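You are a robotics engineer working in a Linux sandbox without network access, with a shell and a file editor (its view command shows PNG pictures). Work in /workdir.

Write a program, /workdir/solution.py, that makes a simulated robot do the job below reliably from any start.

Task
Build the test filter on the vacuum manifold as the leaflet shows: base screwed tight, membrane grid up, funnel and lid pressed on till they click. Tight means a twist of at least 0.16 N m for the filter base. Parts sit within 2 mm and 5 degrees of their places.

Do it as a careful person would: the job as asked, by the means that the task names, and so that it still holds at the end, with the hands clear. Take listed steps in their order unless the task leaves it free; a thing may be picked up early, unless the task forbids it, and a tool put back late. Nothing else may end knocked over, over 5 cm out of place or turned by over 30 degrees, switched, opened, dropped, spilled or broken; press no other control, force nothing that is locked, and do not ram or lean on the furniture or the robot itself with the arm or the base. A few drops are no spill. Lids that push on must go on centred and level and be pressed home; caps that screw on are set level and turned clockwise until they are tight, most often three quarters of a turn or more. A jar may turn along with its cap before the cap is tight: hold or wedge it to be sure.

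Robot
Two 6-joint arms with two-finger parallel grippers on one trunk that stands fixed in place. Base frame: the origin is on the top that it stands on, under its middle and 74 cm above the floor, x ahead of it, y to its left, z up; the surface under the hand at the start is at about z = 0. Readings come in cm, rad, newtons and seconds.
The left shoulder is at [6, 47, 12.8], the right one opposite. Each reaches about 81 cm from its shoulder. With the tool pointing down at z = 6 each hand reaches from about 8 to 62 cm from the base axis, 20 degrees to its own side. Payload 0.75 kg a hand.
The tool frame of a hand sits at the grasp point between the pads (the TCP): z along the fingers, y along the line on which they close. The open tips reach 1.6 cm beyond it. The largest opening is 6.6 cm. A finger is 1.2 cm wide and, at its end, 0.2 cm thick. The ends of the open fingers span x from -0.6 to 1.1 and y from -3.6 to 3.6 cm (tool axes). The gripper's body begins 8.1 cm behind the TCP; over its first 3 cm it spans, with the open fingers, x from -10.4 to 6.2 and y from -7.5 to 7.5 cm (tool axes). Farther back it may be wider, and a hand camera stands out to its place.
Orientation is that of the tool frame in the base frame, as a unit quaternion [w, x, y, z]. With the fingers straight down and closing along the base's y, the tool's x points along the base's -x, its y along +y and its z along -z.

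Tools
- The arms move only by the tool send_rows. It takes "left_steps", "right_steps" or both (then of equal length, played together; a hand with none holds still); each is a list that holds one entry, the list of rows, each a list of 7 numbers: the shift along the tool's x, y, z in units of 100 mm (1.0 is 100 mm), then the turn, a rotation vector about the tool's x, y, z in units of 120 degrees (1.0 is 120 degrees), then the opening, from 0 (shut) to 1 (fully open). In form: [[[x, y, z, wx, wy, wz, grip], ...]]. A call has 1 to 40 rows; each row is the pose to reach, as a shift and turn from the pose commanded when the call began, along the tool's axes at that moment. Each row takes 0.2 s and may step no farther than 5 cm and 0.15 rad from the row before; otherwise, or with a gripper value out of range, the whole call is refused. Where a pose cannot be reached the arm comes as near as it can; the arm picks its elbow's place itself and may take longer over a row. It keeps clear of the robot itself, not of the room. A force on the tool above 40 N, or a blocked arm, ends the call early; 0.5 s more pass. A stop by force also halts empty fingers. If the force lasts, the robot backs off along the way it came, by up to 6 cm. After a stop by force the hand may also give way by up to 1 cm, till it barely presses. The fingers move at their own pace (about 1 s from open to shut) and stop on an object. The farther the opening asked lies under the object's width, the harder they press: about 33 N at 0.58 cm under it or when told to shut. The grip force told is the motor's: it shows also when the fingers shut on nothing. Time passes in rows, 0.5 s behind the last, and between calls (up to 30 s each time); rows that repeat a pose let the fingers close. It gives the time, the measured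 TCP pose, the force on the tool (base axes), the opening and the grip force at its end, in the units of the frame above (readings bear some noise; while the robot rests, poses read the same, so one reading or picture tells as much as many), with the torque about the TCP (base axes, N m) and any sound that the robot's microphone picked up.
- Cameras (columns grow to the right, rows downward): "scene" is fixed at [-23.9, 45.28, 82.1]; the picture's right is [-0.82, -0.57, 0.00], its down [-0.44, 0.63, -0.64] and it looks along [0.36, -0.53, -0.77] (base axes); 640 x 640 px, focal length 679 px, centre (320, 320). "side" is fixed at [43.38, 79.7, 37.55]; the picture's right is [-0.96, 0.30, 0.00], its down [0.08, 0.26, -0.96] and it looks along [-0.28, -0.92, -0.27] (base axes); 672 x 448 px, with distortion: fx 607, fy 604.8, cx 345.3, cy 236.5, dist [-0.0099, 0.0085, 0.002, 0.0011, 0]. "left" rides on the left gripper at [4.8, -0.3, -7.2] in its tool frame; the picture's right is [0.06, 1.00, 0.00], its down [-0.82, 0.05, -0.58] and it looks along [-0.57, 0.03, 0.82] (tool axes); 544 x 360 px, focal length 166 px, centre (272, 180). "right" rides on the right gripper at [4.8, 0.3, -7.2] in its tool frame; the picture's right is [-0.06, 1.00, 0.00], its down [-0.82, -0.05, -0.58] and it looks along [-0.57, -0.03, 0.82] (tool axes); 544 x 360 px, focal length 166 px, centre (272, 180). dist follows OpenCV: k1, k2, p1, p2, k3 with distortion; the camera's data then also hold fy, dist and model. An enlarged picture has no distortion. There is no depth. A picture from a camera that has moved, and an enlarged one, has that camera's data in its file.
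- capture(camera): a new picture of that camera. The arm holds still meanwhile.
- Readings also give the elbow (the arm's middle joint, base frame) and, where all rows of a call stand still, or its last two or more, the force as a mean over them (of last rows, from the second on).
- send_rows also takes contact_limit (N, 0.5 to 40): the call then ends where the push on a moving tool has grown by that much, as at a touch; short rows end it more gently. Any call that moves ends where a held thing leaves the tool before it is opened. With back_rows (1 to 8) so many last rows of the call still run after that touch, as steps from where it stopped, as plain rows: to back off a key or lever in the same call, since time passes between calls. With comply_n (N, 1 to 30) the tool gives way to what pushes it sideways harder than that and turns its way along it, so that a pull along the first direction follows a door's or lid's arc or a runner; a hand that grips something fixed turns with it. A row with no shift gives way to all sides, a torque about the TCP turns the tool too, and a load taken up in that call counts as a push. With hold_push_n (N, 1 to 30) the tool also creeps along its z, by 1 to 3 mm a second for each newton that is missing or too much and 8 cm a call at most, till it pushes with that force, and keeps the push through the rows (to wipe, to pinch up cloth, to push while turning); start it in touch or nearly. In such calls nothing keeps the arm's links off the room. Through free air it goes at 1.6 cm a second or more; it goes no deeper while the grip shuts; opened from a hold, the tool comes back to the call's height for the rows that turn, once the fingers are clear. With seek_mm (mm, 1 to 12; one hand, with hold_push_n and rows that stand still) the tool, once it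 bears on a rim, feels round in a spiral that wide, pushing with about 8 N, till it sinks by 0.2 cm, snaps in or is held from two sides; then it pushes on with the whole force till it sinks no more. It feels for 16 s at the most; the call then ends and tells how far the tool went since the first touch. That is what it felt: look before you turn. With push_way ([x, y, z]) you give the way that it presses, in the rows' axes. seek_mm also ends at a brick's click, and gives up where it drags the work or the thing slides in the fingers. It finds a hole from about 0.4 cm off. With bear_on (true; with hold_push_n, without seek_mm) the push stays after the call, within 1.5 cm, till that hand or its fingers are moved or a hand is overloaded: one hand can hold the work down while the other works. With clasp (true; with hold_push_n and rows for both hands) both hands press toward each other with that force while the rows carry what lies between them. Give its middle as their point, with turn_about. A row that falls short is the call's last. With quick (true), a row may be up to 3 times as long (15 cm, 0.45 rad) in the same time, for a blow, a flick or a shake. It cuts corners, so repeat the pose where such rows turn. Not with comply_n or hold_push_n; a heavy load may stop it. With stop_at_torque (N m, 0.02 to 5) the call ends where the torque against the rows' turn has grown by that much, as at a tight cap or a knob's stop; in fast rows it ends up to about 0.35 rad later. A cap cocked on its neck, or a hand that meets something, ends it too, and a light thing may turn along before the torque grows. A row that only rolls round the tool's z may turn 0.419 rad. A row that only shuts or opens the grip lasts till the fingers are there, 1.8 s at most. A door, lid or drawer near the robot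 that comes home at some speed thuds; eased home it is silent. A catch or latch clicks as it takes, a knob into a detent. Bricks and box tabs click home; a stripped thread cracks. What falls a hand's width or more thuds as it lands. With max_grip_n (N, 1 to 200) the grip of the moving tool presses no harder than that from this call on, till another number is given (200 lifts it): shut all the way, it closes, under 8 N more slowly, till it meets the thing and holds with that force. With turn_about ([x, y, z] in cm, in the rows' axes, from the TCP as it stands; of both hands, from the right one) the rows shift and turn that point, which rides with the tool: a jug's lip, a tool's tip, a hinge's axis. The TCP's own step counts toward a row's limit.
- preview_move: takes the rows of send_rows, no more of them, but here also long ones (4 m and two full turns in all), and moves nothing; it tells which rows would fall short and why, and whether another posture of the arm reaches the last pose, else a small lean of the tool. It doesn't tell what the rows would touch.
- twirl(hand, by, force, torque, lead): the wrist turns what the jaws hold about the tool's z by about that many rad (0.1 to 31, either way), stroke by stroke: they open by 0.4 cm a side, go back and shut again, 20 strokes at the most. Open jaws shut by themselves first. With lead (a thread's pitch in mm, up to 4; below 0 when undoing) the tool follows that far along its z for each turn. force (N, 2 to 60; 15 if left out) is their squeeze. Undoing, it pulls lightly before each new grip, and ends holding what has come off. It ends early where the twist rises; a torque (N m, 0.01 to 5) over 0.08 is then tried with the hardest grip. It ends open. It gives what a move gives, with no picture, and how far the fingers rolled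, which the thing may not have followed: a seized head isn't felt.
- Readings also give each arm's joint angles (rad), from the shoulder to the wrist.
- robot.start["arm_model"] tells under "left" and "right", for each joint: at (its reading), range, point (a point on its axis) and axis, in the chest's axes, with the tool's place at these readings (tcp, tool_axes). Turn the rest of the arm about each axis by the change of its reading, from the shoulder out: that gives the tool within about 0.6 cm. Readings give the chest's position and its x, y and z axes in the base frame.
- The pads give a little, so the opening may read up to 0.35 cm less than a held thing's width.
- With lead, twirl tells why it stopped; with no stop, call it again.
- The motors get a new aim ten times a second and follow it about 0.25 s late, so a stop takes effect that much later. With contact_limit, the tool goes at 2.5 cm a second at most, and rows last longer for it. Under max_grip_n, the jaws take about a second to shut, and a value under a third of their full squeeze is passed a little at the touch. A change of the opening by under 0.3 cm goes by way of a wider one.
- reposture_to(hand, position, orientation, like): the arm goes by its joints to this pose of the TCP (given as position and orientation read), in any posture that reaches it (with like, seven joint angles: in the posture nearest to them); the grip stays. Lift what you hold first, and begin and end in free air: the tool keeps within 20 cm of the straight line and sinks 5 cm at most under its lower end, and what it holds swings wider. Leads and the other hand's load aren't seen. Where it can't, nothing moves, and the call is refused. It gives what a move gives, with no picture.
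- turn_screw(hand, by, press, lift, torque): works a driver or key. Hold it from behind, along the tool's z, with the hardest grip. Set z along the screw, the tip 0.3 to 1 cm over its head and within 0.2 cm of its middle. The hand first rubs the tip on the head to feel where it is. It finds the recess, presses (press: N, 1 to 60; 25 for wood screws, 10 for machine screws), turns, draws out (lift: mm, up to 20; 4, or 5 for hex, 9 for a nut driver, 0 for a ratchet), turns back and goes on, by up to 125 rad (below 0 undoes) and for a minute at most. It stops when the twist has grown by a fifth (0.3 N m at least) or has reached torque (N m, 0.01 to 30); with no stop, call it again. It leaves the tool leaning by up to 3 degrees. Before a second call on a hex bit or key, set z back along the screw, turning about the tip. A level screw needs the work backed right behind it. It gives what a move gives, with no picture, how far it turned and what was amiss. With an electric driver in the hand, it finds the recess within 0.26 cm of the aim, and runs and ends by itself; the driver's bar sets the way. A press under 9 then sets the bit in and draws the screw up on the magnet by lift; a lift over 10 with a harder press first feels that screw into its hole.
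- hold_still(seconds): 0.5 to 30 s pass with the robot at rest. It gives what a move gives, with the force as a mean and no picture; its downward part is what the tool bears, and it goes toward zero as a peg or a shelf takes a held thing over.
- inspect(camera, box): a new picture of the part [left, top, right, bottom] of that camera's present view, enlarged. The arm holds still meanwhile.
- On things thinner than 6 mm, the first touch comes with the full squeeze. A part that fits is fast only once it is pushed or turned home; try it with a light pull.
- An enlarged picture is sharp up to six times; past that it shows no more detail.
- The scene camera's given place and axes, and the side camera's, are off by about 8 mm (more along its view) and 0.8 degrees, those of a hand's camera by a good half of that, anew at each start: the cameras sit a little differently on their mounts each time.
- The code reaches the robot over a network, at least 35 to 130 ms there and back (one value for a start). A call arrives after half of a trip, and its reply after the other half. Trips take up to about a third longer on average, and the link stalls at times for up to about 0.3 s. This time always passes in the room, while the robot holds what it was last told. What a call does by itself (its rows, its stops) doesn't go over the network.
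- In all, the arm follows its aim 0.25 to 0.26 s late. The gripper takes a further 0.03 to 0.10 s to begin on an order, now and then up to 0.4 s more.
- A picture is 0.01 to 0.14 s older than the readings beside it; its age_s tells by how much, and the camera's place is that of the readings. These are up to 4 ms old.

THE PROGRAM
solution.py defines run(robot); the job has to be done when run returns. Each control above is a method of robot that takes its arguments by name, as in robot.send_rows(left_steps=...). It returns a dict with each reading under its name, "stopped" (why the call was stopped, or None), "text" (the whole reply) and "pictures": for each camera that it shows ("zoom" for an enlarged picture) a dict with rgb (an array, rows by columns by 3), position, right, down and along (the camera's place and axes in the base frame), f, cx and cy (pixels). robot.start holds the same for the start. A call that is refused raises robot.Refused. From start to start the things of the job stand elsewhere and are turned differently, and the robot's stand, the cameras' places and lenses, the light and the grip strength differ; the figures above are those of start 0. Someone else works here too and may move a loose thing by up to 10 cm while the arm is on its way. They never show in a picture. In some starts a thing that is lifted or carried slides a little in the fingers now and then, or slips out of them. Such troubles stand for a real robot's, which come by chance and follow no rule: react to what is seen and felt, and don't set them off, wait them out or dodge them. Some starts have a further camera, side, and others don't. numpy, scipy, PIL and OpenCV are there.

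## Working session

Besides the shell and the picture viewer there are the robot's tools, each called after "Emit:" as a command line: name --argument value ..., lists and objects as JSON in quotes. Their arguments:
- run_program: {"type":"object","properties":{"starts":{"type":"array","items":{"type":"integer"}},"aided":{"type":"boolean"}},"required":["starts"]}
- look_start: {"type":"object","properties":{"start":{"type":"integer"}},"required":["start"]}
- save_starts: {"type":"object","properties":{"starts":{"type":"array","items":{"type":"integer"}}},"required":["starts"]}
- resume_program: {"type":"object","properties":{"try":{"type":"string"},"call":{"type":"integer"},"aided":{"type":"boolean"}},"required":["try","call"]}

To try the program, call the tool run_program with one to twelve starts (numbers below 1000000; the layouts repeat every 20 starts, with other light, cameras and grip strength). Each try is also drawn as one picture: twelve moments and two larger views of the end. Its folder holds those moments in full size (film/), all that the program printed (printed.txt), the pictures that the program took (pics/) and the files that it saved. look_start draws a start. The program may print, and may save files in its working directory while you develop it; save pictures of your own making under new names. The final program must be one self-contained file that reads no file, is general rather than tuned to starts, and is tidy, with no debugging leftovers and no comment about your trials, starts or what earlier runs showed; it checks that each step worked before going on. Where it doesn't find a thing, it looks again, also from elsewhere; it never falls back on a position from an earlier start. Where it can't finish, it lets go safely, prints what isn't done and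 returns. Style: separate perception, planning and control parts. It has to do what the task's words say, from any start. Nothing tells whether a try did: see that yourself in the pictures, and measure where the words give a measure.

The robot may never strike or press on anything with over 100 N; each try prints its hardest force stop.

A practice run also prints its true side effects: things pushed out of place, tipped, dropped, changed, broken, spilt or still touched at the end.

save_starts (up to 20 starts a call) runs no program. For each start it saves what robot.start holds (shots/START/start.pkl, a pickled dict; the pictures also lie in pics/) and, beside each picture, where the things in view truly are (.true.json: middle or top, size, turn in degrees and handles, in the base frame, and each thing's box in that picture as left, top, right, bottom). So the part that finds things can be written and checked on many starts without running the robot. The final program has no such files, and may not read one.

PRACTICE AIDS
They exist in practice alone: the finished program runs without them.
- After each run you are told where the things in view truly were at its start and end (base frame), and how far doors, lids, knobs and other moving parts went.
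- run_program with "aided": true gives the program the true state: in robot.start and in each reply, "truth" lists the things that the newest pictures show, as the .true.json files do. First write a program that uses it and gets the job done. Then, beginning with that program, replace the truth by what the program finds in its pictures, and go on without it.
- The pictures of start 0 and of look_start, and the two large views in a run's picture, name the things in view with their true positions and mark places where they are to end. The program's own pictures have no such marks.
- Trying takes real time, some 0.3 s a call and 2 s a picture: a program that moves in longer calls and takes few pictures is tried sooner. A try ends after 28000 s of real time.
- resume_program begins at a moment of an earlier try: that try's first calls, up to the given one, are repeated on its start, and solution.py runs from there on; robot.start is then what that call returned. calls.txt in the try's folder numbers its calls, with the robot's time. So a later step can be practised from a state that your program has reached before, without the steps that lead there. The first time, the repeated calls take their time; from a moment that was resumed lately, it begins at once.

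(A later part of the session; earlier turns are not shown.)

```bash
cd /workdir; ./lg runs/017_start0 | head -50; echo; ./lg runs/017_start3 | head -30
```

```text
[11] ===== filter base T[28.6, -19.3] z0.0 tilt0 yaw140.0
[81] CALL twirl {'hand': 'right', 'by': 14.0, 'force': 15, 'torque': 0.25, 'lead': np.float64(2.0)}  ['fingers rolled: 6.161', 'strokes: 4'] [17.77, -4.36, 10.19] [-1.2, 
[119] CALL twirl {'hand': 'right', 'by': 14.0, 'force': 15, 'torque': 0.25, 'lead': np.float64(2.0)}  ['fingers rolled: 2.339', 'strokes: 4'] [17.72, -4.21, 9.55] [-0.7, 
[155] CALL twirl {'hand': 'right', 'by': 14.0, 'force': 15, 'torque': 0.25, 'lead': np.float64(2.0)}  ['fingers rolled: 4.119', 'strokes: 4'] [17.6, -4.31, 10.15] [0.3, 0
[191] CALL twirl {'hand': 'right', 'by': 14.0, 'force': 15, 'torque': 0.25, 'lead': np.float64(2.0)}  ['fingers rolled: 4.346', 'strokes: 4'] [17.45, -4.37, 10.92] [-1.4,
[226] CALL  {'stop_at_torque': 0.22} STOP stopped in row 4 (right hand): the torque grew by the amount asked; the commanded pose is now the measured one  [17.56, -4.49, 1
[239] PLACED [ 0.06 -0.03 -0.37] [ 0.1 -0.7] snaps 0 T[18.0, -5.0] z7.5 tilt0 yaw96.0
[239] !!! install it does not sit right
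[239] ===== filter base T[18.0, -5.0] z7.5 tilt0 yaw96.0
[261] CALL twirl {'hand': 'right', 'by': 14.0, 'force': 15, 'torque': 0.25, 'lead': np.float64(2.0)} STOP the twist at the wrist rose to the torque asked for ['fingers ro
[295] CALL  {'stop_at_torque': 0.22} STOP stopped in row 4 (right hand): the torque grew by the amount asked; the commanded pose is now the measured one  [17.45, -4.45, 1
[308] PLACED [ 0.06 -0.03 -0.38] [ 0.1 -0.6] snaps 0 T[18.0, -5.0] z7.5 tilt0 yaw87.0
[308] !!! install it does not sit right
[308] ===== filter base T[18.0, -5.0] z7.5 tilt0 yaw87.0
[330] CALL twirl {'hand': 'right', 'by': 14.0, 'force': 15, 'torque': 0.25, 'lead': np.float64(2.0)} STOP the twist at the wrist rose to the torque asked for ['fingers ro
[362] CALL  {'stop_at_torque': 0.22} STOP stopped in row 4 (right hand): the torque grew by the amount asked; the commanded pose is now the measured one  [17.57, -4.47, 1
[375] PLACED [ 0.06 -0.03 -0.39] [ 0.2 -0.7] snaps 0 T[18.0, -5.0] z7.5 tilt0 yaw87.0
[375] !!! install it does not sit right
[375] ===== filter base T[18.0, -5.0] z7.5 tilt0 yaw87.0
[398] CALL twirl {'hand': 'right', 'by': 14.0, 'force': 15, 'torque': 0.25, 'lead': np.float64(2.0)} STOP the twist at the wrist rose to the torque asked for ['fingers ro
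[432] CALL  {'stop_at_torque': 0.22} STOP stopped in row 4 (right hand): the torque grew by the amount asked; the commanded pose is now the measured one  [17.5, -4.48, 10
[445] PLACED [ 0.05 -0.01 -0.38] [ 0.1 -0.6] snaps 0 T[18.0, -5.0] z7.5 tilt0 yaw88.0
[445] !!! install it does not sit right
[445] ===== filter base T[18.0, -5.0] z7.5 tilt0 yaw88.0
[467] CALL twirl {'hand': 'right', 'by': 14.0, 'force': 15, 'torque': 0.25, 'lead': np.float64(2.0)} STOP the twist at the wrist rose to the torque asked for ['fingers ro
[505] CALL  {'stop_at_torque': 0.22} STOP stopped in row 4 (right hand): the torque grew by the amount asked; the commanded pose is now the measured one  [17.52, -4.46, 1
[518] PLACED [ 0.07 -0.02 -0.39] [ 0.2 -0.6] snaps 0 T[18.0, -5.0] z7.5 tilt0 yaw87.0
[518] !!! install it does not sit right
[518] ===== filter base T[18.0, -5.0] z7.5 tilt0 yaw87.0
[552] CALL twirl {'hand': 'right', 'by': 14.0, 'force': 15, 'torque': 0.25, 'lead': np.float64(2.0)} STOP the twist at the wrist rose to the torque asked for ['fingers ro
[583] CALL  {'stop_at_torque': 0.22} STOP stopped in row 4 (right hand): the torque grew by the amount asked; the commanded pose is now the measured one  [17.64, -4.48, 1
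[596] PLACED [ 0.07 -0.04 -0.4 ] [ 0.1 -0.6] snaps 0 T[18.0, -5.0] z7.5 tilt0 yaw88.0
[596] !!! install it does not sit right
[596] ===== filter base T[18.0, -5.0] z7.5 tilt0 yaw88.0
[631] CALL twirl {'hand': 'right', 'by': 14.0, 'force': 15, 'torque': 0.25, 'lead': np.float64(2.0)} STOP the twist at the wrist rose to the torque asked for ['fingers ro
[670] CALL  {'stop_at_torque': 0.22} STOP stopped in row 4 (right hand): the torque grew by the amount asked; the commanded pose is now the measured one  [17.45, -4.48, 1
[683] PLACED [ 0.08 -0.02 -0.39] [ 0.2 -0.6] snaps 0 T[18.0, -5.0] z7.5 tilt0 yaw87.0
[683] !!! install it does not sit right
[683] ===== filter base T[18.0, -5.0] z7.5 tilt0 yaw87.0
[705] CALL twirl {'hand': 'right', 'by': 14.0, 'force': 15, 'torque': 0.25, 'lead': np.float64(2.0)} STOP the twist at the wrist rose to the torque asked for ['fingers ro
[736] CALL  {'stop_at_torque': 0.22} STOP stopped in row 4 (right hand): the torque grew by the amount asked; the commanded pose is now the measured one  [17.53, -4.45, 1
[749] PLACED [ 0.08 -0.02 -0.38] [ 0.2 -0.7] snaps 0 T[18.0, -5.0] z7.5 tilt0 yaw87.0
[749] !!! install it does not sit right
[749] ===== filter base T[18.0, -5.0] z7.5 tilt0 yaw87.0
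[772] CALL twirl {'hand': 'right', 'by': 14.0, 'force': 15, 'torque': 0.25, 'lead': np.float64(2.0)} STOP the twist at the wrist rose to the torque asked for ['fingers ro
[804] CALL  {'stop_at_torque': 0.22} STOP stopped in row 4 (right hand): the torque grew by the amount asked; the commanded pose is now the measured one  [17.57, -4.48, 1
[817] PLACED [ 0.06 -0.02 -0.4 ] [ 0.  -0.8] snaps 0 T[18.0, -5.0] z7.5 tilt0 yaw88.0
[817] !!! install it does not sit right
[817] ===== filter base T[18.0, -5.0] z7.5 tilt0 yaw88.0
[839] CALL twirl {'hand': 'right', 'by': 14.0, 'force': 15, 'torque': 0.25, 'lead': np.float64(2.0)} STOP the twist at the wrist rose to the torque asked for ['fingers ro

[11] ===== filter base T[29.6, -10.3] z0.0 tilt0 yaw-116.0
[46] put_down
[133] CALL twirl {'hand': 'left', 'by': 14.0, 'force': 15, 'torque': 0.25, 'lead': np.float64(2.0)}  ['fingers rolled: 5.655', 'strokes: 5'] [18.59, 5.73, 8.76] [0.4, -1.
[297] !!! grasp the fingers have missed it
[311] ===== filter base T[18.0, 5.0] z7.9 tilt0 yaw-14.0
[331] !!! install the left arm has no clear route
[331] ===== filter base T[18.0, 5.0] z7.9 tilt0 yaw-14.0
[351] !!! install the left arm has no clear route
[351] ===== filter base T[18.0, 5.0] z7.9 tilt0 yaw-14.0
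[371] !!! install the left arm has no clear route
[371] ===== filter base T[18.0, 5.0] z7.9 tilt0 yaw-14.0
[391] !!! install the left arm has no clear route
[391] ===== filter base T[18.0, 5.0] z7.9 tilt0 yaw-14.0
[411] !!! install the left arm has no clear route
[411] ===== filter base T[18.0, 5.0] z7.9 tilt0 yaw-14.0
[431] !!! install the left arm has no clear route
[431] ===== filter base T[18.0, 5.0] z7.9 tilt0 yaw-14.0
[451] !!! install the left arm has no clear route
[451] ===== filter base T[18.0, 5.0] z7.9 tilt0 yaw-14.0
[471] !!! install the left arm has no clear route
[471] ===== filter base T[18.0, 5.0] z7.9 tilt0 yaw-14.0
[491] !!! install the left arm has no clear route
[491] ===== filter base T[18.0, 5.0] z7.9 tilt0 yaw-14.0
[511] !!! install the left arm has no clear route
[511] ===== filter base T[18.0, 5.0] z7.9 tilt0 yaw-14.0
[531] !!! install the left arm has no clear route
[551] !!! finish the left arm has no clear route
[551] END real 384 cpu 10
```

```bash
cd /workdir; awk -F'[][]' '$2>=74 && $2<=130' runs/017_start0/log.txt | cut -c1-260 | head -90
```

```text
[74]       . r 1 [17.58, -4.55, 11.33] [0.4, 1.2, 5.1] [-0.32, 0.05, 0.0] 5.46
[75]       . r 1 [17.5, -4.55, 11.13] [1.7, 2.4, 3.8] [-0.27, 0.03, 0.04] 5.46
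[75]    settle 4 err mm [-0.   0.1  1.1] deg 0.3
[76]    f019_base_measure_hold sup 0.95 n 129 pos [17.41 -4.45  8.48] d [-0.02  0.01 -0.02] tilt [2.3 0.2] T[17.9, -5.1] z8.5 tilt1 yaw85.0
[76]    hold [ 0.04 -0.01  2.63] [0.4 0.2] 5.46
[77]    f020_manifold_measure_seat sup 1.00 n 82 pos [17.42 -4.11 -0.09] d [ 0.03 -0.   -0.  ] tilt [2.3 0.3] 
[77] misfit [0.02 0.04 0.56] [-0.1  0. ] T[17.9, -5.1] z8.5 tilt1 yaw85.0
[78] CALL  {'hold_push_n': 3}   [17.57, -4.5, 10.92] [1.6, 2.0, 4.1] [-0.28, 0.03, -0.01] 5.46
[79]    f021_base_measure_hold sup 0.95 n 127 pos [17.52 -4.41  8.25] d [ 0.01 -0.02 -0.04] tilt [ 2.4 -0.3] T[18.0, -5.0] z8.2 tilt1 yaw85.0
[79]    hold [ 0.03 -0.01  2.62] [0.8 0.2] 5.46
[80]    f022_manifold_measure_seat sup 1.00 n 81 pos [17.44 -4.16 -0.08] d [ 0.03 -0.04  0.01] tilt [2.4 0.3] 
[80] misfit [ 0.09 -0.03  0.34] [-0.   0.6] T[18.0, -5.0] z8.2 tilt1 yaw85.0
[81] CALL twirl {'hand': 'right', 'by': 14.0, 'force': 15, 'torque': 0.25, 'lead': np.float64(2.0)}  ['fingers rolled: 6.161', 'strokes: 4'] [17.77, -4.36, 10.19] [-1.2, -3.6, 0.4] [0.23, -0.03, 0.04] 6.58
[81] release
[82]       . r 3 [17.78, -4.36, 10.17] [-1.2, -3.2, 0.3] [0.25, 0.01, -0.02] 6.58
[83]       . r 1 [17.75, -4.51, 10.16] [-1.7, -3.4, -1.5] [0.29, -0.13, -0.03] 6.58
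[84]       . r 1 [17.78, -4.57, 10.39] [-1.7, -5.4, -4.5] [0.28, -0.12, -0.05] 6.58
[85]       . r 1 [17.84, -4.42, 10.95] [-2.1, -6.9, -3.6] [0.25, -0.09, 0.03] 6.58
[86]       . r 1 [17.83, -4.4, 11.0] [-1.0, -1.7, -4.0] [0.16, -0.12, 0.01] 6.58
[87] CALL    ['right hand out of reach, approached as far as the arm can: row 1 (row 1: joint 6 at its end (1 is at the shoulder); shor'] [17.81, -4.38, 10.99] [-1.6, -2.3, -4.4] [0.25, -0.12, -0.02] 6.58
[88]       . r 1 [17.83, -4.37, 11.33] [-1.5, -1.8, -5.5] [0.27, -0.11, -0.01] 6.58
[89]       . r 1 [17.83, -4.31, 11.55] [0.0, 0.0, -6.1] [0.28, -0.02, -0.04] 6.58
[90]       . r 1 [17.85, -4.35, 12.13] [1.3, 6.2, -2.6] [0.02, -0.02, -0.01] 6.58
[91]       . r 1 [17.81, -4.44, 12.39] [-0.7, -0.6, -5.6] [0.23, -0.1, -0.02] 6.58
[92]       . r 1 [17.85, -4.36, 12.86] [-0.1, -0.4, -4.6] [0.25, -0.1, -0.04] 6.58
[93] CALL    ['right hand out of reach, approached as far as the arm can: row 1 (row 1: joint 6 at its end (1 is at the shoulder); shor'] [17.85, -4.35, 12.94] [-0.2, 0.2, -4.6] [0.31, -0.11, -0.02] 6.58
[94]       . r 1 [17.86, -4.37, 13.39] [-0.6, 1.0, -5.2] [0.24, -0.07, -0.02] 6.58
[95]       . r 1 [17.82, -4.37, 13.91] [-0.1, -0.3, -6.2] [0.26, -0.1, -0.02] 6.58
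[95]    settle 13 err mm [ 0.4 -0.1 -3.1] deg 0.4
[96]       . r 16 [17.49, -4.62, 15.55] [2.7, 12.5, 1.2] [-0.1, 0.12, -0.03] 6.58
[97]    f023_manifold_measure_seat sup 0.80 n 109 pos [17.32 -4.   -0.07] d [-0.12  0.15  0.01] tilt [2.1 0.4] 
[98]    f024_base_find_on_stack sup 0.93 n 157 pos [17.4  -4.24  7.95] d [0.03 0.06 0.03] tilt [2.1 0.9] T[18.0, -5.0] z7.9 tilt0 yaw94.0
[98] grasp
[99]    f025_base_aim sup 0.92 n 155 pos [17.41 -4.25  7.96] d [ 0.01 -0.01  0.01] tilt [2.1 0.8] T[18.0, -5.0] z7.9 tilt0 yaw94.0
[100]       . r 1 [17.46, -4.61, 15.48] [3.3, 8.2, 1.4] [-0.31, 0.01, -0.04] 6.58
[101]       . r 1 [17.43, -4.5, 15.38] [1.3, 7.7, 2.9] [-0.31, 0.01, 0.0] 6.58
[102]       . r 1 [17.46, -4.5, 15.08] [0.0, 1.2, 0.8] [0.11, -0.04, 0.02] 6.58
[103]       . r 1 [17.45, -4.53, 14.95] [0.4, 1.7, 4.8] [-0.26, 0.06, 0.06] 6.58
[104]       . r 1 [17.47, -4.52, 14.49] [-1.6, -2.9, 0.8] [-0.05, 0.02, -0.03] 6.58
[105]       . r 1 [17.57, -4.46, 14.11] [-0.4, 1.5, 4.2] [-0.29, 0.02, 0.02] 6.58
[105]    settle 6 err mm [0.6 0.6 2.6] deg 0.5
[106]    f026_base_aim sup 0.92 n 156 pos [17.45 -4.29  7.93] d [ 0.04 -0.04 -0.02] tilt [2.  0.8] T[18.0, -5.0] z7.9 tilt0 yaw94.0
[107]       . r 1 [17.57, -4.5, 13.6] [-1.0, 1.4, 3.8] [-0.3, 0.03, 0.0] 6.58
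[108]       . r 1 [17.56, -4.53, 13.11] [0.2, 1.8, 4.5] [-0.27, 0.07, 0.01] 6.58
[109]       . r 1 [17.56, -4.53, 12.69] [0.5, 1.7, 4.2] [-0.29, 0.08, -0.02] 6.58
[110]       . r 1 [17.63, -4.55, 12.19] [1.6, 1.6, 4.9] [-0.25, 0.13, -0.01] 6.58
[111]       . r 1 [17.55, -4.5, 11.81] [0.4, 1.1, 3.8] [-0.25, 0.15, 0.0] 6.58
[111]    settle 5 err mm [ 0.2 -0.  -0.2] deg 0.2
[112]    f027_base_aim sup 0.91 n 152 pos [17.49 -4.36  7.91] d [ 0.04 -0.08 -0.02] tilt [2.  0.9] T[18.0, -5.0] z7.9 tilt0 yaw94.0
[113]       . r 1 [17.52, -4.5, 11.31] [1.2, 1.8, 3.3] [-0.26, 0.12, 0.01] 6.58
[114]       . r 1 [17.52, -4.47, 10.79] [0.5, 1.0, 3.8] [-0.27, 0.12, 0.04] 6.58
[115]       . r 1 [17.54, -4.49, 10.63] [1.0, 1.1, 4.0] [-0.28, 0.15, -0.02] 6.58
[115]    settle 3 err mm [-0.1  0.1  0.7] deg 0.2
[116]    f028_base_aim sup 0.94 n 144 pos [17.49 -4.38  7.91] d [ 0.   -0.02  0.  ] tilt [2.  0.8] T[18.0, -5.0] z7.9 tilt0 yaw94.0
[117]       . r 3 [17.51, -4.46, 10.6] [0.8, 5.7, 12.2] [-0.63, 0.02, 0.03] 5.49
[118] CALL  {'stop_at_torque': 0.22}   [17.51, -4.42, 10.58] [2.0, 4.5, 12.1] [-0.34, 0.02, 0.08] 5.47
[119] CALL twirl {'hand': 'right', 'by': 14.0, 'force': 15, 'torque': 0.25, 'lead': np.float64(2.0)}  ['fingers rolled: 2.339', 'strokes: 4'] [17.72, -4.21, 9.55] [-0.7, -5.5, 0.6] [-0.17, 0.09, -0.02] 6.61
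[119] release
[120]       . r 3 [17.72, -4.19, 9.55] [-0.7, -3.9, -0.8] [-0.12, 0.12, -0.01] 6.61
[121]       . r 1 [17.72, -4.25, 9.62] [-1.8, -7.6, -3.3] [0.27, -0.03, -0.05] 6.61
[122]       . r 1 [17.68, -4.28, 9.94] [-1.6, -6.2, -4.8] [0.26, -0.06, -0.02] 6.61
[123]       . r 1 [17.69, -4.21, 10.29] [-1.1, -3.1, -4.1] [0.09, -0.06, -0.01] 6.61
[124]       . r 1 [17.68, -4.19, 10.46] [-0.2, -3.5, -4.8] [0.24, -0.16, -0.02] 6.61
[125]       . r 1 [17.68, -4.21, 10.62] [-0.5, -0.6, -5.2] [0.32, -0.04, -0.03] 6.61
[126]       . r 1 [17.69, -4.21, 11.04] [0.7, 2.2, -5.4] [0.27, -0.05, -0.05] 6.61
[127]       . r 1 [17.68, -4.21, 11.47] [-0.2, 0.4, -5.7] [0.29, -0.04, 0.01] 6.61
[128]       . r 1 [17.71, -4.16, 11.96] [-0.5, 0.6, -5.8] [0.32, -0.05, -0.03] 6.61
[129]       . r 1 [17.67, -4.23, 12.48] [0.4, 0.1, -6.0] [0.3, -0.06, -0.03] 6.61
[130]       . r 1 [17.7, -4.21, 12.97] [0.0, 1.8, -5.2] [0.27, -0.05, -0.01] 6.61
```

```bash
cd /workdir; grep -aE "CALL (twirl| \{'stop_at)" runs/017_start{0,14,10}/log.txt | sed -e "s/{'hand.*2.0)}//; s/runs.017_//; s/log.txt//; s/; the commanded pose is now the measured one//" | cut -c1-230 | head -60
```

```text
start0/:[81] CALL twirl   ['fingers rolled: 6.161', 'strokes: 4'] [17.77, -4.36, 10.19] [-1.2, -3.6, 0.4] [0.23, -0.03, 0.04] 6.58
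start0/:[118] CALL  {'stop_at_torque': 0.22}   [17.51, -4.42, 10.58] [2.0, 4.5, 12.1] [-0.34, 0.02, 0.08] 5.47
start0/:[119] CALL twirl   ['fingers rolled: 2.339', 'strokes: 4'] [17.72, -4.21, 9.55] [-0.7, -5.5, 0.6] [-0.17, 0.09, -0.02] 6.61
start0/:[154] CALL  {'stop_at_torque': 0.22}   [17.55, -4.47, 10.47] [-1.9, -5.1, 2.0] [0.31, -0.3, 0.07] 5.48
start0/:[155] CALL twirl   ['fingers rolled: 4.119', 'strokes: 4'] [17.6, -4.31, 10.15] [0.3, 0.3, 2.1] [-0.14, 0.1, 0.01] 6.61
start0/:[190] CALL  {'stop_at_torque': 0.22}   [17.56, -4.47, 10.29] [0.4, 0.3, 7.9] [-0.07, 0.19, 0.06] 5.45
start0/:[191] CALL twirl   ['fingers rolled: 4.346', 'strokes: 4'] [17.45, -4.37, 10.92] [-1.4, -4.8, 0.2] [-0.1, 0.05, 0.04] 6.6
start0/:[226] CALL  {'stop_at_torque': 0.22} STOP stopped in row 4 (right hand): the torque grew by the amount asked  [17.56, -4.49, 10.0] [0.3, 4.1, 2.0] [-0.45, -0.06, -0.12] 5.39
start0/:[261] CALL twirl  STOP the twist at the wrist rose to the torque asked for ['fingers rolled: 0.0', 'strokes: 2'] [17.6, -4.48, 10.11] [-0.4, -4.3, -0.9] [0.26, 0.0, -0.07] 6.61
start0/:[295] CALL  {'stop_at_torque': 0.22} STOP stopped in row 4 (right hand): the torque grew by the amount asked  [17.45, -4.45, 10.21] [0.4, 2.0, 2.6] [-0.17, -0.04, -0.07] 5.47
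start0/:[330] CALL twirl  STOP the twist at the wrist rose to the torque asked for ['fingers rolled: 0.0', 'strokes: 2'] [17.66, -4.5, 10.22] [0.5, -2.6, -1.5] [0.28, 0.01, -0.07] 6.59
start0/:[362] CALL  {'stop_at_torque': 0.22} STOP stopped in row 4 (right hand): the torque grew by the amount asked  [17.57, -4.47, 10.15] [0.2, 2.4, 2.4] [-0.27, -0.09, -0.16] 5.5
start0/:[398] CALL twirl  STOP the twist at the wrist rose to the torque asked for ['fingers rolled: 0.07', 'strokes: 2'] [17.74, -4.5, 10.44] [1.0, 3.5, 1.3] [-0.17, 0.01, 0.0] 6.59
start0/:[432] CALL  {'stop_at_torque': 0.22} STOP stopped in row 4 (right hand): the torque grew by the amount asked  [17.5, -4.48, 10.12] [0.9, 3.2, 2.3] [-0.23, -0.07, -0.11] 5.46
start0/:[467] CALL twirl  STOP the twist at the wrist rose to the torque asked for ['fingers rolled: 0.0', 'strokes: 2'] [17.73, -4.46, 10.83] [1.1, 3.1, 0.7] [-0.18, 0.0, 0.04] 6.59
start0/:[505] CALL  {'stop_at_torque': 0.22} STOP stopped in row 4 (right hand): the torque grew by the amount asked  [17.52, -4.46, 10.2] [-0.1, 2.9, 2.8] [0.1, -0.09, -0.12] 5.49
start0/:[552] CALL twirl  STOP the twist at the wrist rose to the torque asked for ['fingers rolled: 0.0', 'strokes: 2'] [17.71, -4.5, 10.23] [0.5, 2.7, 1.0] [-0.24, 0.03, 0.0] 6.59
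start0/:[583] CALL  {'stop_at_torque': 0.22} STOP stopped in row 4 (right hand): the torque grew by the amount asked  [17.64, -4.48, 10.2] [-0.3, 3.9, 1.7] [-0.33, -0.11, -0.21] 5.45
start0/:[631] CALL twirl  STOP the twist at the wrist rose to the torque asked for ['fingers rolled: 0.0', 'strokes: 2'] [17.74, -4.5, 10.33] [0.5, 2.5, 2.1] [-0.23, -0.02, 0.04] 6.62
start0/:[670] CALL  {'stop_at_torque': 0.22} STOP stopped in row 4 (right hand): the torque grew by the amount asked  [17.45, -4.48, 10.27] [0.6, 3.4, 1.6] [-0.37, -0.07, -0.21] 5.49
start0/:[705] CALL twirl  STOP the twist at the wrist rose to the torque asked for ['fingers rolled: 0.0', 'strokes: 2'] [17.57, -4.48, 10.17] [-0.9, -3.9, -1.9] [0.25, -0.03, -0.06] 6.61
start0/:[736] CALL  {'stop_at_torque': 0.22} STOP stopped in row 4 (right hand): the torque grew by the amount asked  [17.53, -4.45, 10.2] [0.9, 2.9, 3.8] [-0.13, -0.11, -0.21] 5.47
start0/:[772] CALL twirl  STOP the twist at the wrist rose to the torque asked for ['fingers rolled: 0.0', 'strokes: 2'] [17.55, -4.47, 10.07] [0.5, 2.8, 1.1] [-0.22, -0.04, 0.02] 6.61
start0/:[804] CALL  {'stop_at_torque': 0.22} STOP stopped in row 4 (right hand): the torque grew by the amount asked  [17.57, -4.48, 10.15] [1.3, 3.9, 2.7] [-0.34, -0.06, -0.22] 5.46
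start0/:[839] CALL twirl  STOP the twist at the wrist rose to the torque asked for ['fingers rolled: 0.0', 'strokes: 2'] [17.75, -4.51, 10.56] [0.5, 3.0, 1.9] [-0.19, -0.04, -0.04] 6.59
start0/:[871] CALL  {'stop_at_torque': 0.22} STOP stopped in row 4 (right hand): the torque grew by the amount asked  [17.55, -4.48, 10.09] [0.5, 4.3, 2.4] [-0.37, -0.1, -0.22] 5.45
start0/:[908] CALL twirl  STOP the twist at the wrist rose to the torque asked for ['fingers rolled: 0.0', 'strokes: 2'] [17.47, -4.41, 8.86] [-1.2, -2.1, -2.2] [0.27, -0.03, 0.0] 6.59
start0/:[943] CALL  {'stop_at_torque': 0.22} STOP stopped in row 4 (right hand): the torque grew by the amount asked  [17.57, -4.47, 9.98] [1.3, 3.0, 1.4] [-0.19, -0.02, -0.12] 5.43
start0/:[978] CALL twirl  STOP the twist at the wrist rose to the torque asked for ['fingers rolled: 0.0', 'strokes: 2'] [17.35, -4.46, 10.08] [-0.6, -3.9, -1.7] [0.3, 0.0, -0.03] 6.6
start0/:[1009] CALL  {'stop_at_torque': 0.22} STOP stopped in row 4 (right hand): the torque grew by the amount asked  [17.53, -4.46, 10.2] [0.8, 2.8, 2.4] [-0.22, -0.06, -0.11] 5.47
start14/:[80] CALL twirl   ['fingers rolled: 5.271', 'strokes: 4'] [18.81, -5.0, 10.05] [-1.6, -2.6, 0.5] [0.21, 0.0, -0.02] 6.59
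start14/:[117] CALL  {'stop_at_torque': 0.22}   [18.43, -4.96, 10.85] [0.6, -1.8, 5.5] [0.14, -0.05, 0.09] 5.49
start14/:[118] CALL twirl   ['fingers rolled: 4.328', 'strokes: 4'] [18.53, -5.36, 10.33] [0.0, 4.8, 0.3] [0.0, 0.12, 0.0] 6.61
start14/:[151] CALL  {'stop_at_torque': 0.22}   [18.34, -4.9, 10.55] [-0.1, -2.4, 0.5] [0.43, -0.08, 0.06] 5.45
start14/:[152] CALL twirl   ['fingers rolled: 3.892', 'strokes: 4'] [18.59, -5.35, 10.66] [1.6, 4.6, 2.9] [-0.15, 0.07, -0.03] 6.6
start14/:[186] CALL  {'stop_at_torque': 0.22}   [18.4, -4.94, 10.46] [-1.2, -5.4, 0.1] [0.47, -0.21, 0.06] 5.47
start14/:[187] CALL twirl  STOP the twist at the wrist rose to the torque asked for ['fingers rolled: 3.019', 'strokes: 4'] [18.43, -4.99, 10.5] [0.9, 1.1, 0.5] [0.16, 0.0, -0.05] 6.6
start14/:[222] CALL  {'stop_at_torque': 0.22} STOP stopped in row 4 (right hand): the torque grew by the amount asked  [18.34, -4.94, 10.39] [0.4, 3.8, 1.5] [-0.15, -0.12, -0.26] 5.48
start14/:[258] CALL twirl  STOP the twist at the wrist rose to the torque asked for ['fingers rolled: 0.0', 'strokes: 2'] [18.24, -4.9, 10.32] [0.3, 3.3, 1.0] [-0.24, 0.0, 0.0] 6.59
start14/:[290] CALL  {'stop_at_torque': 0.22} STOP stopped in row 4 (right hand): the torque grew by the amount asked  [18.41, -4.93, 10.32] [0.0, 2.2, 2.6] [-0.19, 0.01, 0.0] 5.45
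start14/:[325] CALL twirl  STOP the twist at the wrist rose to the torque asked for ['fingers rolled: 0.0', 'strokes: 2'] [18.63, -4.94, 10.8] [0.2, -2.3, -1.1] [0.2, 0.01, -0.01] 6.61
start14/:[358] CALL  {'stop_at_torque': 0.22} STOP stopped in row 4 (right hand): the torque grew by the amount asked  [18.31, -4.94, 10.39] [-0.6, 3.0, 3.1] [-0.13, -0.03, -0.15] 5.48
start14/:[394] CALL twirl  STOP the twist at the wrist rose to the torque asked for ['fingers rolled: 0.0', 'strokes: 2'] [18.39, -4.94, 10.32] [0.9, 3.9, 1.9] [-0.21, -0.01, 0.02] 6.56
start14/:[434] CALL  {'stop_at_torque': 0.22} STOP stopped in row 5 (right hand): the torque grew by the amount asked  [18.43, -4.93, 10.22] [-0.3, 4.1, 1.5] [-0.56, 0.03, -0.01] 5.42
start14/:[470] CALL twirl  STOP the twist at the wrist rose to the torque asked for ['fingers rolled: 0.0', 'strokes: 2'] [18.62, -4.92, 10.64] [1.3, 4.1, 1.6] [-0.22, -0.04, -0.03] 6.6
start14/:[509] CALL  {'stop_at_torque': 0.22} STOP stopped in row 4 (right hand): the torque grew by the amount asked  [18.35, -4.94, 10.41] [-0.5, 3.2, 2.3] [0.02, -0.04, -0.01] 5.48
start14/:[544] CALL twirl  STOP the twist at the wrist rose to the torque asked for ['fingers rolled: 0.0', 'strokes: 2'] [18.23, -4.93, 10.3] [0.0, -1.8, -0.6] [0.19, 0.02, -0.06] 6.64
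start14/:[576] CALL  {'stop_at_torque': 0.22} STOP stopped in row 4 (right hand): the torque grew by the amount asked  [18.33, -4.94, 10.23] [0.6, 2.4, 1.6] [-0.24, 0.05, 0.03] 5.44
start14/:[611] CALL twirl  STOP the twist at the wrist rose to the torque asked for ['fingers rolled: 0.0', 'strokes: 2'] [18.56, -4.92, 10.2] [1.5, 4.6, 0.9] [-0.21, 0.0, -0.02] 6.59
start14/:[643] CALL  {'stop_at_torque': 0.22} STOP stopped in row 4 (right hand): the torque grew by the amount asked  [18.43, -4.94, 10.44] [0.1, 3.6, 2.7] [-0.33, -0.01, -0.18] 5.51
start14/:[678] CALL twirl  STOP the twist at the wrist rose to the torque asked for ['fingers rolled: 0.0', 'strokes: 2'] [18.52, -4.92, 10.78] [0.4, 3.2, 0.6] [-0.2, 0.0, -0.04] 6.59
start14/:[711] CALL  {'stop_at_torque': 0.22} STOP stopped in row 3 (right hand): the torque grew by the amount asked  [18.39, -4.94, 10.35] [1.6, 2.6, 2.0] [-0.05, -0.05, -0.17] 5.46
start14/:[746] CALL twirl  STOP the twist at the wrist rose to the torque asked for ['fingers rolled: 0.0', 'strokes: 2'] [18.18, -4.95, 10.25] [-0.8, 3.5, 1.4] [-0.26, -0.02, -0.06] 6.63
start14/:[777] CALL  {'stop_at_torque': 0.22} STOP stopped in row 4 (right hand): the torque grew by the amount asked  [18.38, -4.93, 10.45] [1.2, 3.4, 2.8] [-0.31, -0.02, -0.25] 5.49
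start14/:[819] CALL twirl  STOP the twist at the wrist rose to the torque asked for ['fingers rolled: 0.0', 'strokes: 2'] [18.35, -4.93, 10.44] [-1.1, -0.2, -0.6] [-0.1, -0.05, 0.01] 6.57
start14/:[851] CALL  {'stop_at_torque': 0.22} STOP stopped in row 4 (right hand): the torque grew by the amount asked  [18.32, -4.93, 10.25] [1.1, 2.5, 2.0] [-0.27, -0.04, -0.1] 5.44
start14/:[886] CALL twirl  STOP the twist at the wrist rose to the torque asked for ['fingers rolled: 0.0', 'strokes: 2'] [18.24, -4.91, 10.32] [-0.3, 3.8, 1.0] [-0.23, 0.03, 0.01] 6.62
start14/:[920] CALL  {'stop_at_torque': 0.22} STOP stopped in row 4 (right hand): the torque grew by the amount asked  [18.41, -4.93, 10.32] [0.8, 3.2, 2.5] [-0.06, -0.07, -0.24] 5.46
start14/:[955] CALL twirl  STOP the twist at the wrist rose to the torque asked for ['fingers rolled: 0.0', 'strokes: 2'] [18.43, -4.92, 10.64] [0.4, 3.4, 1.1] [-0.24, 0.02, -0.01] 6.61
start14/:[987] CALL  {'stop_at_torque': 0.22} STOP stopped in row 4 (right hand): the torque grew by the amount asked  [18.38, -4.93, 10.31] [1.4, 4.1, 2.3] [-0.22, 0.0, -0.17] 5.46
```

```bash
cd /workdir; awk -F'[][]' '$2>=128 && $2<=335' runs/017_start3/log.txt | cut -c1-200 | awk 'NR<=45 || /settle|f0|!!!|preview/' | head -110
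```

```text
[128]    f025_base_measure_hold sup 0.94 n 124 pos [18.5   5.75  8.19] d [-0.02 -0.01  0.02] tilt [ 2.2 -0.3] T[17.9, 4.9] z8.5 tilt0 yaw-52.0
[128]    hold [0.03 0.05 2.7 ] [ 0.3 -0.1] 5.49
[129]    f026_manifold_measure_seat sup 1.00 n 79 pos [18.59  6.09 -0.4 ] d [ 0.03 -0.03 -0.01] tilt [ 2.3 -0.5] 
[129] misfit [0.01 0.03 0.6 ] [ 0.  -0.1] T[17.9, 4.9] z8.5 tilt0 yaw-52.0
[130] CALL  {'hold_push_n': 3}   [18.6, 5.66, 10.46] [0.0, 2.7, 6.5] [-0.1, 0.02, -0.04] 5.49
[131]    f027_base_measure_hold sup 0.95 n 125 pos [18.57  5.81  7.78] d [-0.   -0.01  0.01] tilt [ 2.4 -0.2] T[18.0, 5.0] z8.1 tilt0 yaw-52.0
[131]    hold [0.04 0.05 2.7 ] [0.1 0. ] 5.49
[132]    f028_manifold_measure_seat sup 1.00 n 78 pos [18.58  6.07 -0.43] d [-0.01 -0.01 -0.02] tilt [ 2.3 -0.4] 
[132] misfit [ 0.06 -0.04  0.2 ] [-0.1 -0.1] T[18.0, 5.0] z8.1 tilt0 yaw-52.0
[133] CALL twirl {'hand': 'left', 'by': 14.0, 'force': 15, 'torque': 0.25, 'lead': np.float64(2.0)}  ['fingers rolled: 5.655', 'strokes: 5'] [18.59, 5.73, 8.76] [0.4, -1.1, 1.5] [-0.1, -0.01, 0.01] 6.
[133] release
[134]       . l 3 [18.58, 5.74, 8.74] [0.6, -1.4, 2.2] [-0.11, 0.0, 0.04] 6.56
[135]       . l 1 [18.51, 5.93, 8.76] [-2.0, 4.8, -2.6] [-0.22, -0.01, 0.04] 6.56
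[136]       . l 1 [18.54, 5.92, 9.12] [-2.6, 8.7, -3.8] [-0.26, -0.01, 0.0] 6.56
[137]       . l 1 [18.56, 5.8, 9.52] [-0.4, 1.5, -1.2] [0.19, -0.04, -0.02] 6.56
[138]       . l 1 [18.57, 5.76, 9.73] [-2.0, 5.6, -4.6] [-0.25, -0.13, -0.03] 6.56
[139]       . l 1 [18.6, 5.71, 9.97] [-1.3, 3.5, -6.0] [-0.22, -0.09, -0.04] 6.56
[140]       . l 1 [18.62, 5.68, 10.05] [-1.1, 0.9, -6.7] [-0.24, -0.04, 0.02] 6.56
[141]       . l 1 [18.62, 5.65, 10.77] [1.3, -4.9, -4.3] [-0.22, 0.03, 0.0] 6.56
[142]       . l 1 [18.56, 5.85, 11.09] [0.4, -0.5, -6.5] [-0.19, -0.03, 0.0] 6.56
[143]       . l 1 [18.56, 5.74, 11.57] [-0.9, 1.2, -6.2] [-0.23, -0.05, -0.05] 6.56
[144]       . l 1 [18.57, 5.75, 12.07] [-0.2, 1.1, -6.8] [-0.24, -0.08, -0.06] 6.56
[145]       . l 1 [18.53, 5.77, 12.58] [0.5, 1.9, -6.5] [-0.25, -0.03, 0.03] 6.56
[145]    settle 11 err mm [-0.5  0.3 -2.1] deg 0.3
[146] CALL    ['left hand out of reach, approached as far as the arm can: row 2 (row 2: joint 6 at its end (1 is at the shoulder); short'] [18.31, 5.68, 12.74] [-0.2, -0.2, -5.1] [-0.18, 0.02, 0.0] 6.
[147]    f029_manifold_measure_seat sup 0.70 n 88 pos [18.65  6.12 -0.37] d [0.06 0.05 0.06] tilt [2.6 0.9] 
[148]    f030_base_find_on_stack sup 0.93 n 158 pos [18.65  5.75  7.58] d [-0.13 -0.   -0.04] tilt [ 2.5 -0.1] T[18.0, 5.0] z7.9 tilt0 yaw-14.0
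[148] grasp
[149]    f031_base_aim sup 0.91 n 154 pos [18.65  5.75  7.59] d [-0.    0.    0.01] tilt [2.5 0. ] T[18.0, 5.0] z7.9 tilt0 yaw-14.0
[150] CALL    ['left hand out of reach, approached as far as the arm can: row 1 (row 1: joint 6 at its end (1 is at the shoulder); short'] [18.27, 5.65, 12.79] [0.9, -2.3, -5.1] [-0.14, 0.02, 0.03] 6.
[151] CALL    ['left hand out of reach, approached as far as the arm can: row 1 (row 1: joint 6 at its end (1 is at the shoulder); short'] [18.18, 5.61, 12.93] [3.5, -6.5, -1.5] [0.02, 0.08, 0.02] 6.5
[152] CALL    ['left hand out of reach, approached as far as the arm can: row 1 (row 1: joint 6 at its end (1 is at the shoulder); short'] [18.1, 5.6, 12.95] [1.3, -4.0, -3.3] [-0.04, 0.09, 0.01] 6.56
[153] CALL    ['left hand out of reach, approached as far as the arm can: row 1 (row 1: joint 6 at its end (1 is at the shoulder); short'] [18.04, 5.46, 13.07] [4.1, -10.7, 0.2] [0.23, 0.09, 0.03] 6.5
[154] CALL    ['left hand out of reach, approached as far as the arm can: row 1 (row 1: joint 6 at its end (1 is at the shoulder); short'] [18.0, 5.45, 13.09] [2.7, -6.8, -0.4] [0.02, 0.03, 0.02] 6.56
[155] CALL    ['left hand out of reach, approached as far as the arm can: row 1 (row 1: joint 6 at its end (1 is at the shoulder); short'] [17.87, 5.42, 13.07] [2.1, -8.0, -1.5] [-0.11, 0.05, 0.04] 6.
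[156] CALL    ['left hand out of reach, approached as far as the arm can: row 1 (row 1: joint 6 at its end (1 is at the shoulder); short'] [17.86, 5.42, 13.09] [1.5, -6.2, -2.4] [-0.09, 0.03, -0.01] 6
[157] CALL    ['left hand out of reach, approached as far as the arm can: row 1 (row 1: joint 6 at its end (1 is at the shoulder); short'] [17.75, 5.4, 13.12] [2.2, -6.3, -1.6] [-0.02, 0.1, -0.03] 6.5
[158] CALL    ['left hand out of reach, approached as far as the arm can: row 1 (row 1: joint 6 at its end (1 is at the shoulder); short'] [17.75, 5.4, 13.14] [2.1, -6.6, -1.5] [-0.05, 0.05, -0.01] 6.
[159] CALL    ['left hand out of reach, approached as far as the arm can: row 1 (row 1: joint 6 at its end (1 is at the shoulder); short'] [17.64, 5.36, 13.16] [3.1, -10.1, -0.2] [0.12, 0.09, 0.0] 6.5
[160] CALL    ['left hand out of reach, approached as far as the arm can: row 1 (row 1: joint 6 at its end (1 is at the shoulder); short'] [17.56, 5.33, 13.19] [1.8, -7.7, -0.9] [0.09, 0.08, 0.02] 6.5
[161] CALL    ['left hand out of reach, approached as far as the arm can: row 1 (row 1: joint 6 at its end (1 is at the shoulder); short'] [17.48, 5.29, 13.16] [2.9, -10.7, 0.3] [0.23, 0.1, 0.03] 6.56
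[162] CALL    ['left hand out of reach, approached as far as the arm can: row 1 (row 1: joint 6 at its end (1 is at the shoulder); short'] [17.47, 5.29, 13.16] [2.7, -9.4, 0.6] [0.23, 0.1, 0.03] 6.56
[163] CALL    ['left hand out of reach, approached as far as the arm can: row 1 (row 1: joint 6 at its end (1 is at the shoulder); short'] [17.37, 5.27, 13.19] [3.0, -9.9, 1.1] [0.24, 0.11, 0.04] 6.56
[164] CALL    ['left hand out of reach, approached as far as the arm can: row 1 (row 1: joint 6 at its end (1 is at the shoulder); short'] [17.34, 5.27, 13.17] [2.1, -9.5, -1.1] [-0.07, -0.04, 0.01] 6
[164]    settle 15 err mm [-13.1  -2.5  -3.1] deg 107.1
[165]    f032_base_aim sup 0.90 n 143 pos [18.66  5.83  7.59] d [0.01 0.08 0.  ] tilt [ 2.4 -0.1] T[18.0, 5.0] z7.9 tilt0 yaw-14.0
[179]    settle 14 err mm [-24.2  -5.3  -3.9] deg 104.5
[180]    f033_base_aim sup 0.90 n 129 pos [18.72  5.84  7.62] d [0.05 0.01 0.03] tilt [ 2.3 -0.3] T[18.0, 5.0] z7.9 tilt0 yaw-14.0
[194]    settle 14 err mm [-33.6  -6.3  -6.6] deg 102.0
[195]    f034_base_aim sup 0.90 n 122 pos [18.73  5.87  7.62] d [ 0.02  0.03 -0.  ] tilt [ 2.2 -0.4] T[18.0, 5.0] z7.9 tilt0 yaw-14.0
[211]    settle 16 err mm [-43.   -6.3  11.2] deg 99.2
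[212]    f035_base_aim sup 0.97 n 129 pos [18.81  5.88  7.65] d [0.08 0.01 0.03] tilt [ 2.  -0.6] T[18.0, 5.0] z7.9 tilt0 yaw-14.0
[228]    settle 16 err mm [-52.9  -5.4   7.2] deg 96.4
[229]    f036_base_aim sup 0.89 n 109 pos [18.84  5.9   7.64] d [ 0.02  0.02 -0.01] tilt [ 1.9 -0.8] T[18.0, 5.0] z7.9 tilt0 yaw-14.0
[244]    settle 15 err mm [-60.5  -4.    4.7] deg 93.4
[245]    f037_base_aim sup 0.79 n 85 pos [18.87  5.94  7.67] d [0.03 0.04 0.03] tilt [ 1.9 -0.7] T[18.0, 5.0] z7.9 tilt0 yaw-14.0
[262]    settle 17 err mm [-68.5  -2.4  11.8] deg 90.3
[263]    f038_base_aim sup 0.69 n 67 pos [18.93  5.98  7.64] d [ 0.07  0.03 -0.03] tilt [ 2.  -0.8] T[18.0, 5.0] z7.9 tilt0 yaw-14.0
[279]    settle 16 err mm [-74.7  -0.4   6.4] deg 87.0
[280]    f039_base_aim sup 0.73 n 57 pos [18.98  6.    7.69] d [0.05 0.02 0.06] tilt [ 2.2 -0.9] T[18.0, 5.0] z7.9 tilt0 yaw-14.0
[295]    settle 15 err mm [-79.6   2.5   0.5] deg 84.2
[296]    f040_base_aim sup 0.72 n 54 pos [19.12  5.98  7.6 ] d [ 0.14 -0.02 -0.09] tilt [ 1.6 -0.9] T[18.0, 5.0] z7.9 tilt0 yaw-14.0
[297] !!! grasp the fingers have missed it
[309]    settle 11 err mm [-2.   0.3 -4.8] deg 1.0
[312] preview hort: row 2, 3, 4, 5, 6 (row 2: joint 6 at its end (1 is at the shoulder); sho
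[313] preview hort: row 2, 3, 4, 5, 6 (row 2: joint 6 at its end (1 is at the shoulder); sho
[314] preview hort: row 2, 3, 4, 5, 6 (row 2: joint 6 at its end (1 is at the shoulder); sho
[315] preview hort: row 2, 3, 4, 5, 6 (row 2: joint 6 at its end (1 is at the shoulder); sho
[316] preview hort: row 2, 3, 4, 5, 6 (row 2: joint 6 at its end (1 is at the shoulder); sho
[317] preview hort: row 2, 3, 4, 5, 6 (row 2: joint 6 at its end (1 is at the shoulder); sho
[318] preview hort: row 2, 3, 4, 5, 6 (row 2: joint 6 at its end (1 is at the shoulder); sho
[319] preview hort: row 1, 2, 3, 4, 5, 6 (row 1: joint 6 at its end (1 is at the shoulder); 
[320] preview hort: row 1, 2, 3, 4, 5, 6 (row 1: joint 6 at its end (1 is at the shoulder); 
[321] preview hort: row 1, 2, 3, 4, 5, 6 (row 1: joint 6 at its end (1 is at the shoulder); 
[322] preview hort: row 1, 2, 3, 4, 5, 6 (row 1: joint 6 at its end (1 is at the shoulder); 
[323] preview hort: row 2, 3, 4, 5, 6 (row 2: joint 6 at its end (1 is at the shoulder); sho
[324] preview hort: row 2, 3, 4, 5, 6 (row 2: joint 6 at its end (1 is at the shoulder); sho
[325] preview hort: row 1, 2, 3, 4, 5, 6 (row 1: joint 6 at its end (1 is at the shoulder); 
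[326] preview hort: row 1, 2, 3, 4, 5, 6 (row 1: joint 6 at its end (1 is at the shoulder); 
[327] preview hort: row 1, 2, 3, 4, 5, 6 (row 1: joint 6 at its end (1 is at the shoulder); 
[328] preview hort: row 2, 3, 4, 5, 6 (row 2: joint 6 at its end (1 is at the shoulder); sho
[329] preview hort: row 2, 3, 4, 5, 6 (row 2: joint 6 at its end (1 is at the shoulder); sho
[330] preview hort: row 1, 2, 3, 4, 5, 6 (row 1: joint 6 at its end (1 is at the shoulder); 
[331] preview hort: row 1, 2, 3, 4, 5, 6 (row 1: joint 6 at its end (1 is at the shoulder); 
[331] !!! install the left arm has no clear route
[332] preview hort: row 2, 3, 4, 5, 6 (row 2: joint 6 at its end (1 is at the shoulder); sho
[333] preview hort: row 2, 3, 4, 5, 6 (row 2: joint 6 at its end (1 is at the shoulder); sho
[334] preview hort: row 2, 3, 4, 5, 6 (row 2: joint 6 at its end (1 is at the shoulder); sho
[335] preview hort: row 2, 3, 4, 5, 6 (row 2: joint 6 at its end (1 is at the shoulder); sho
```

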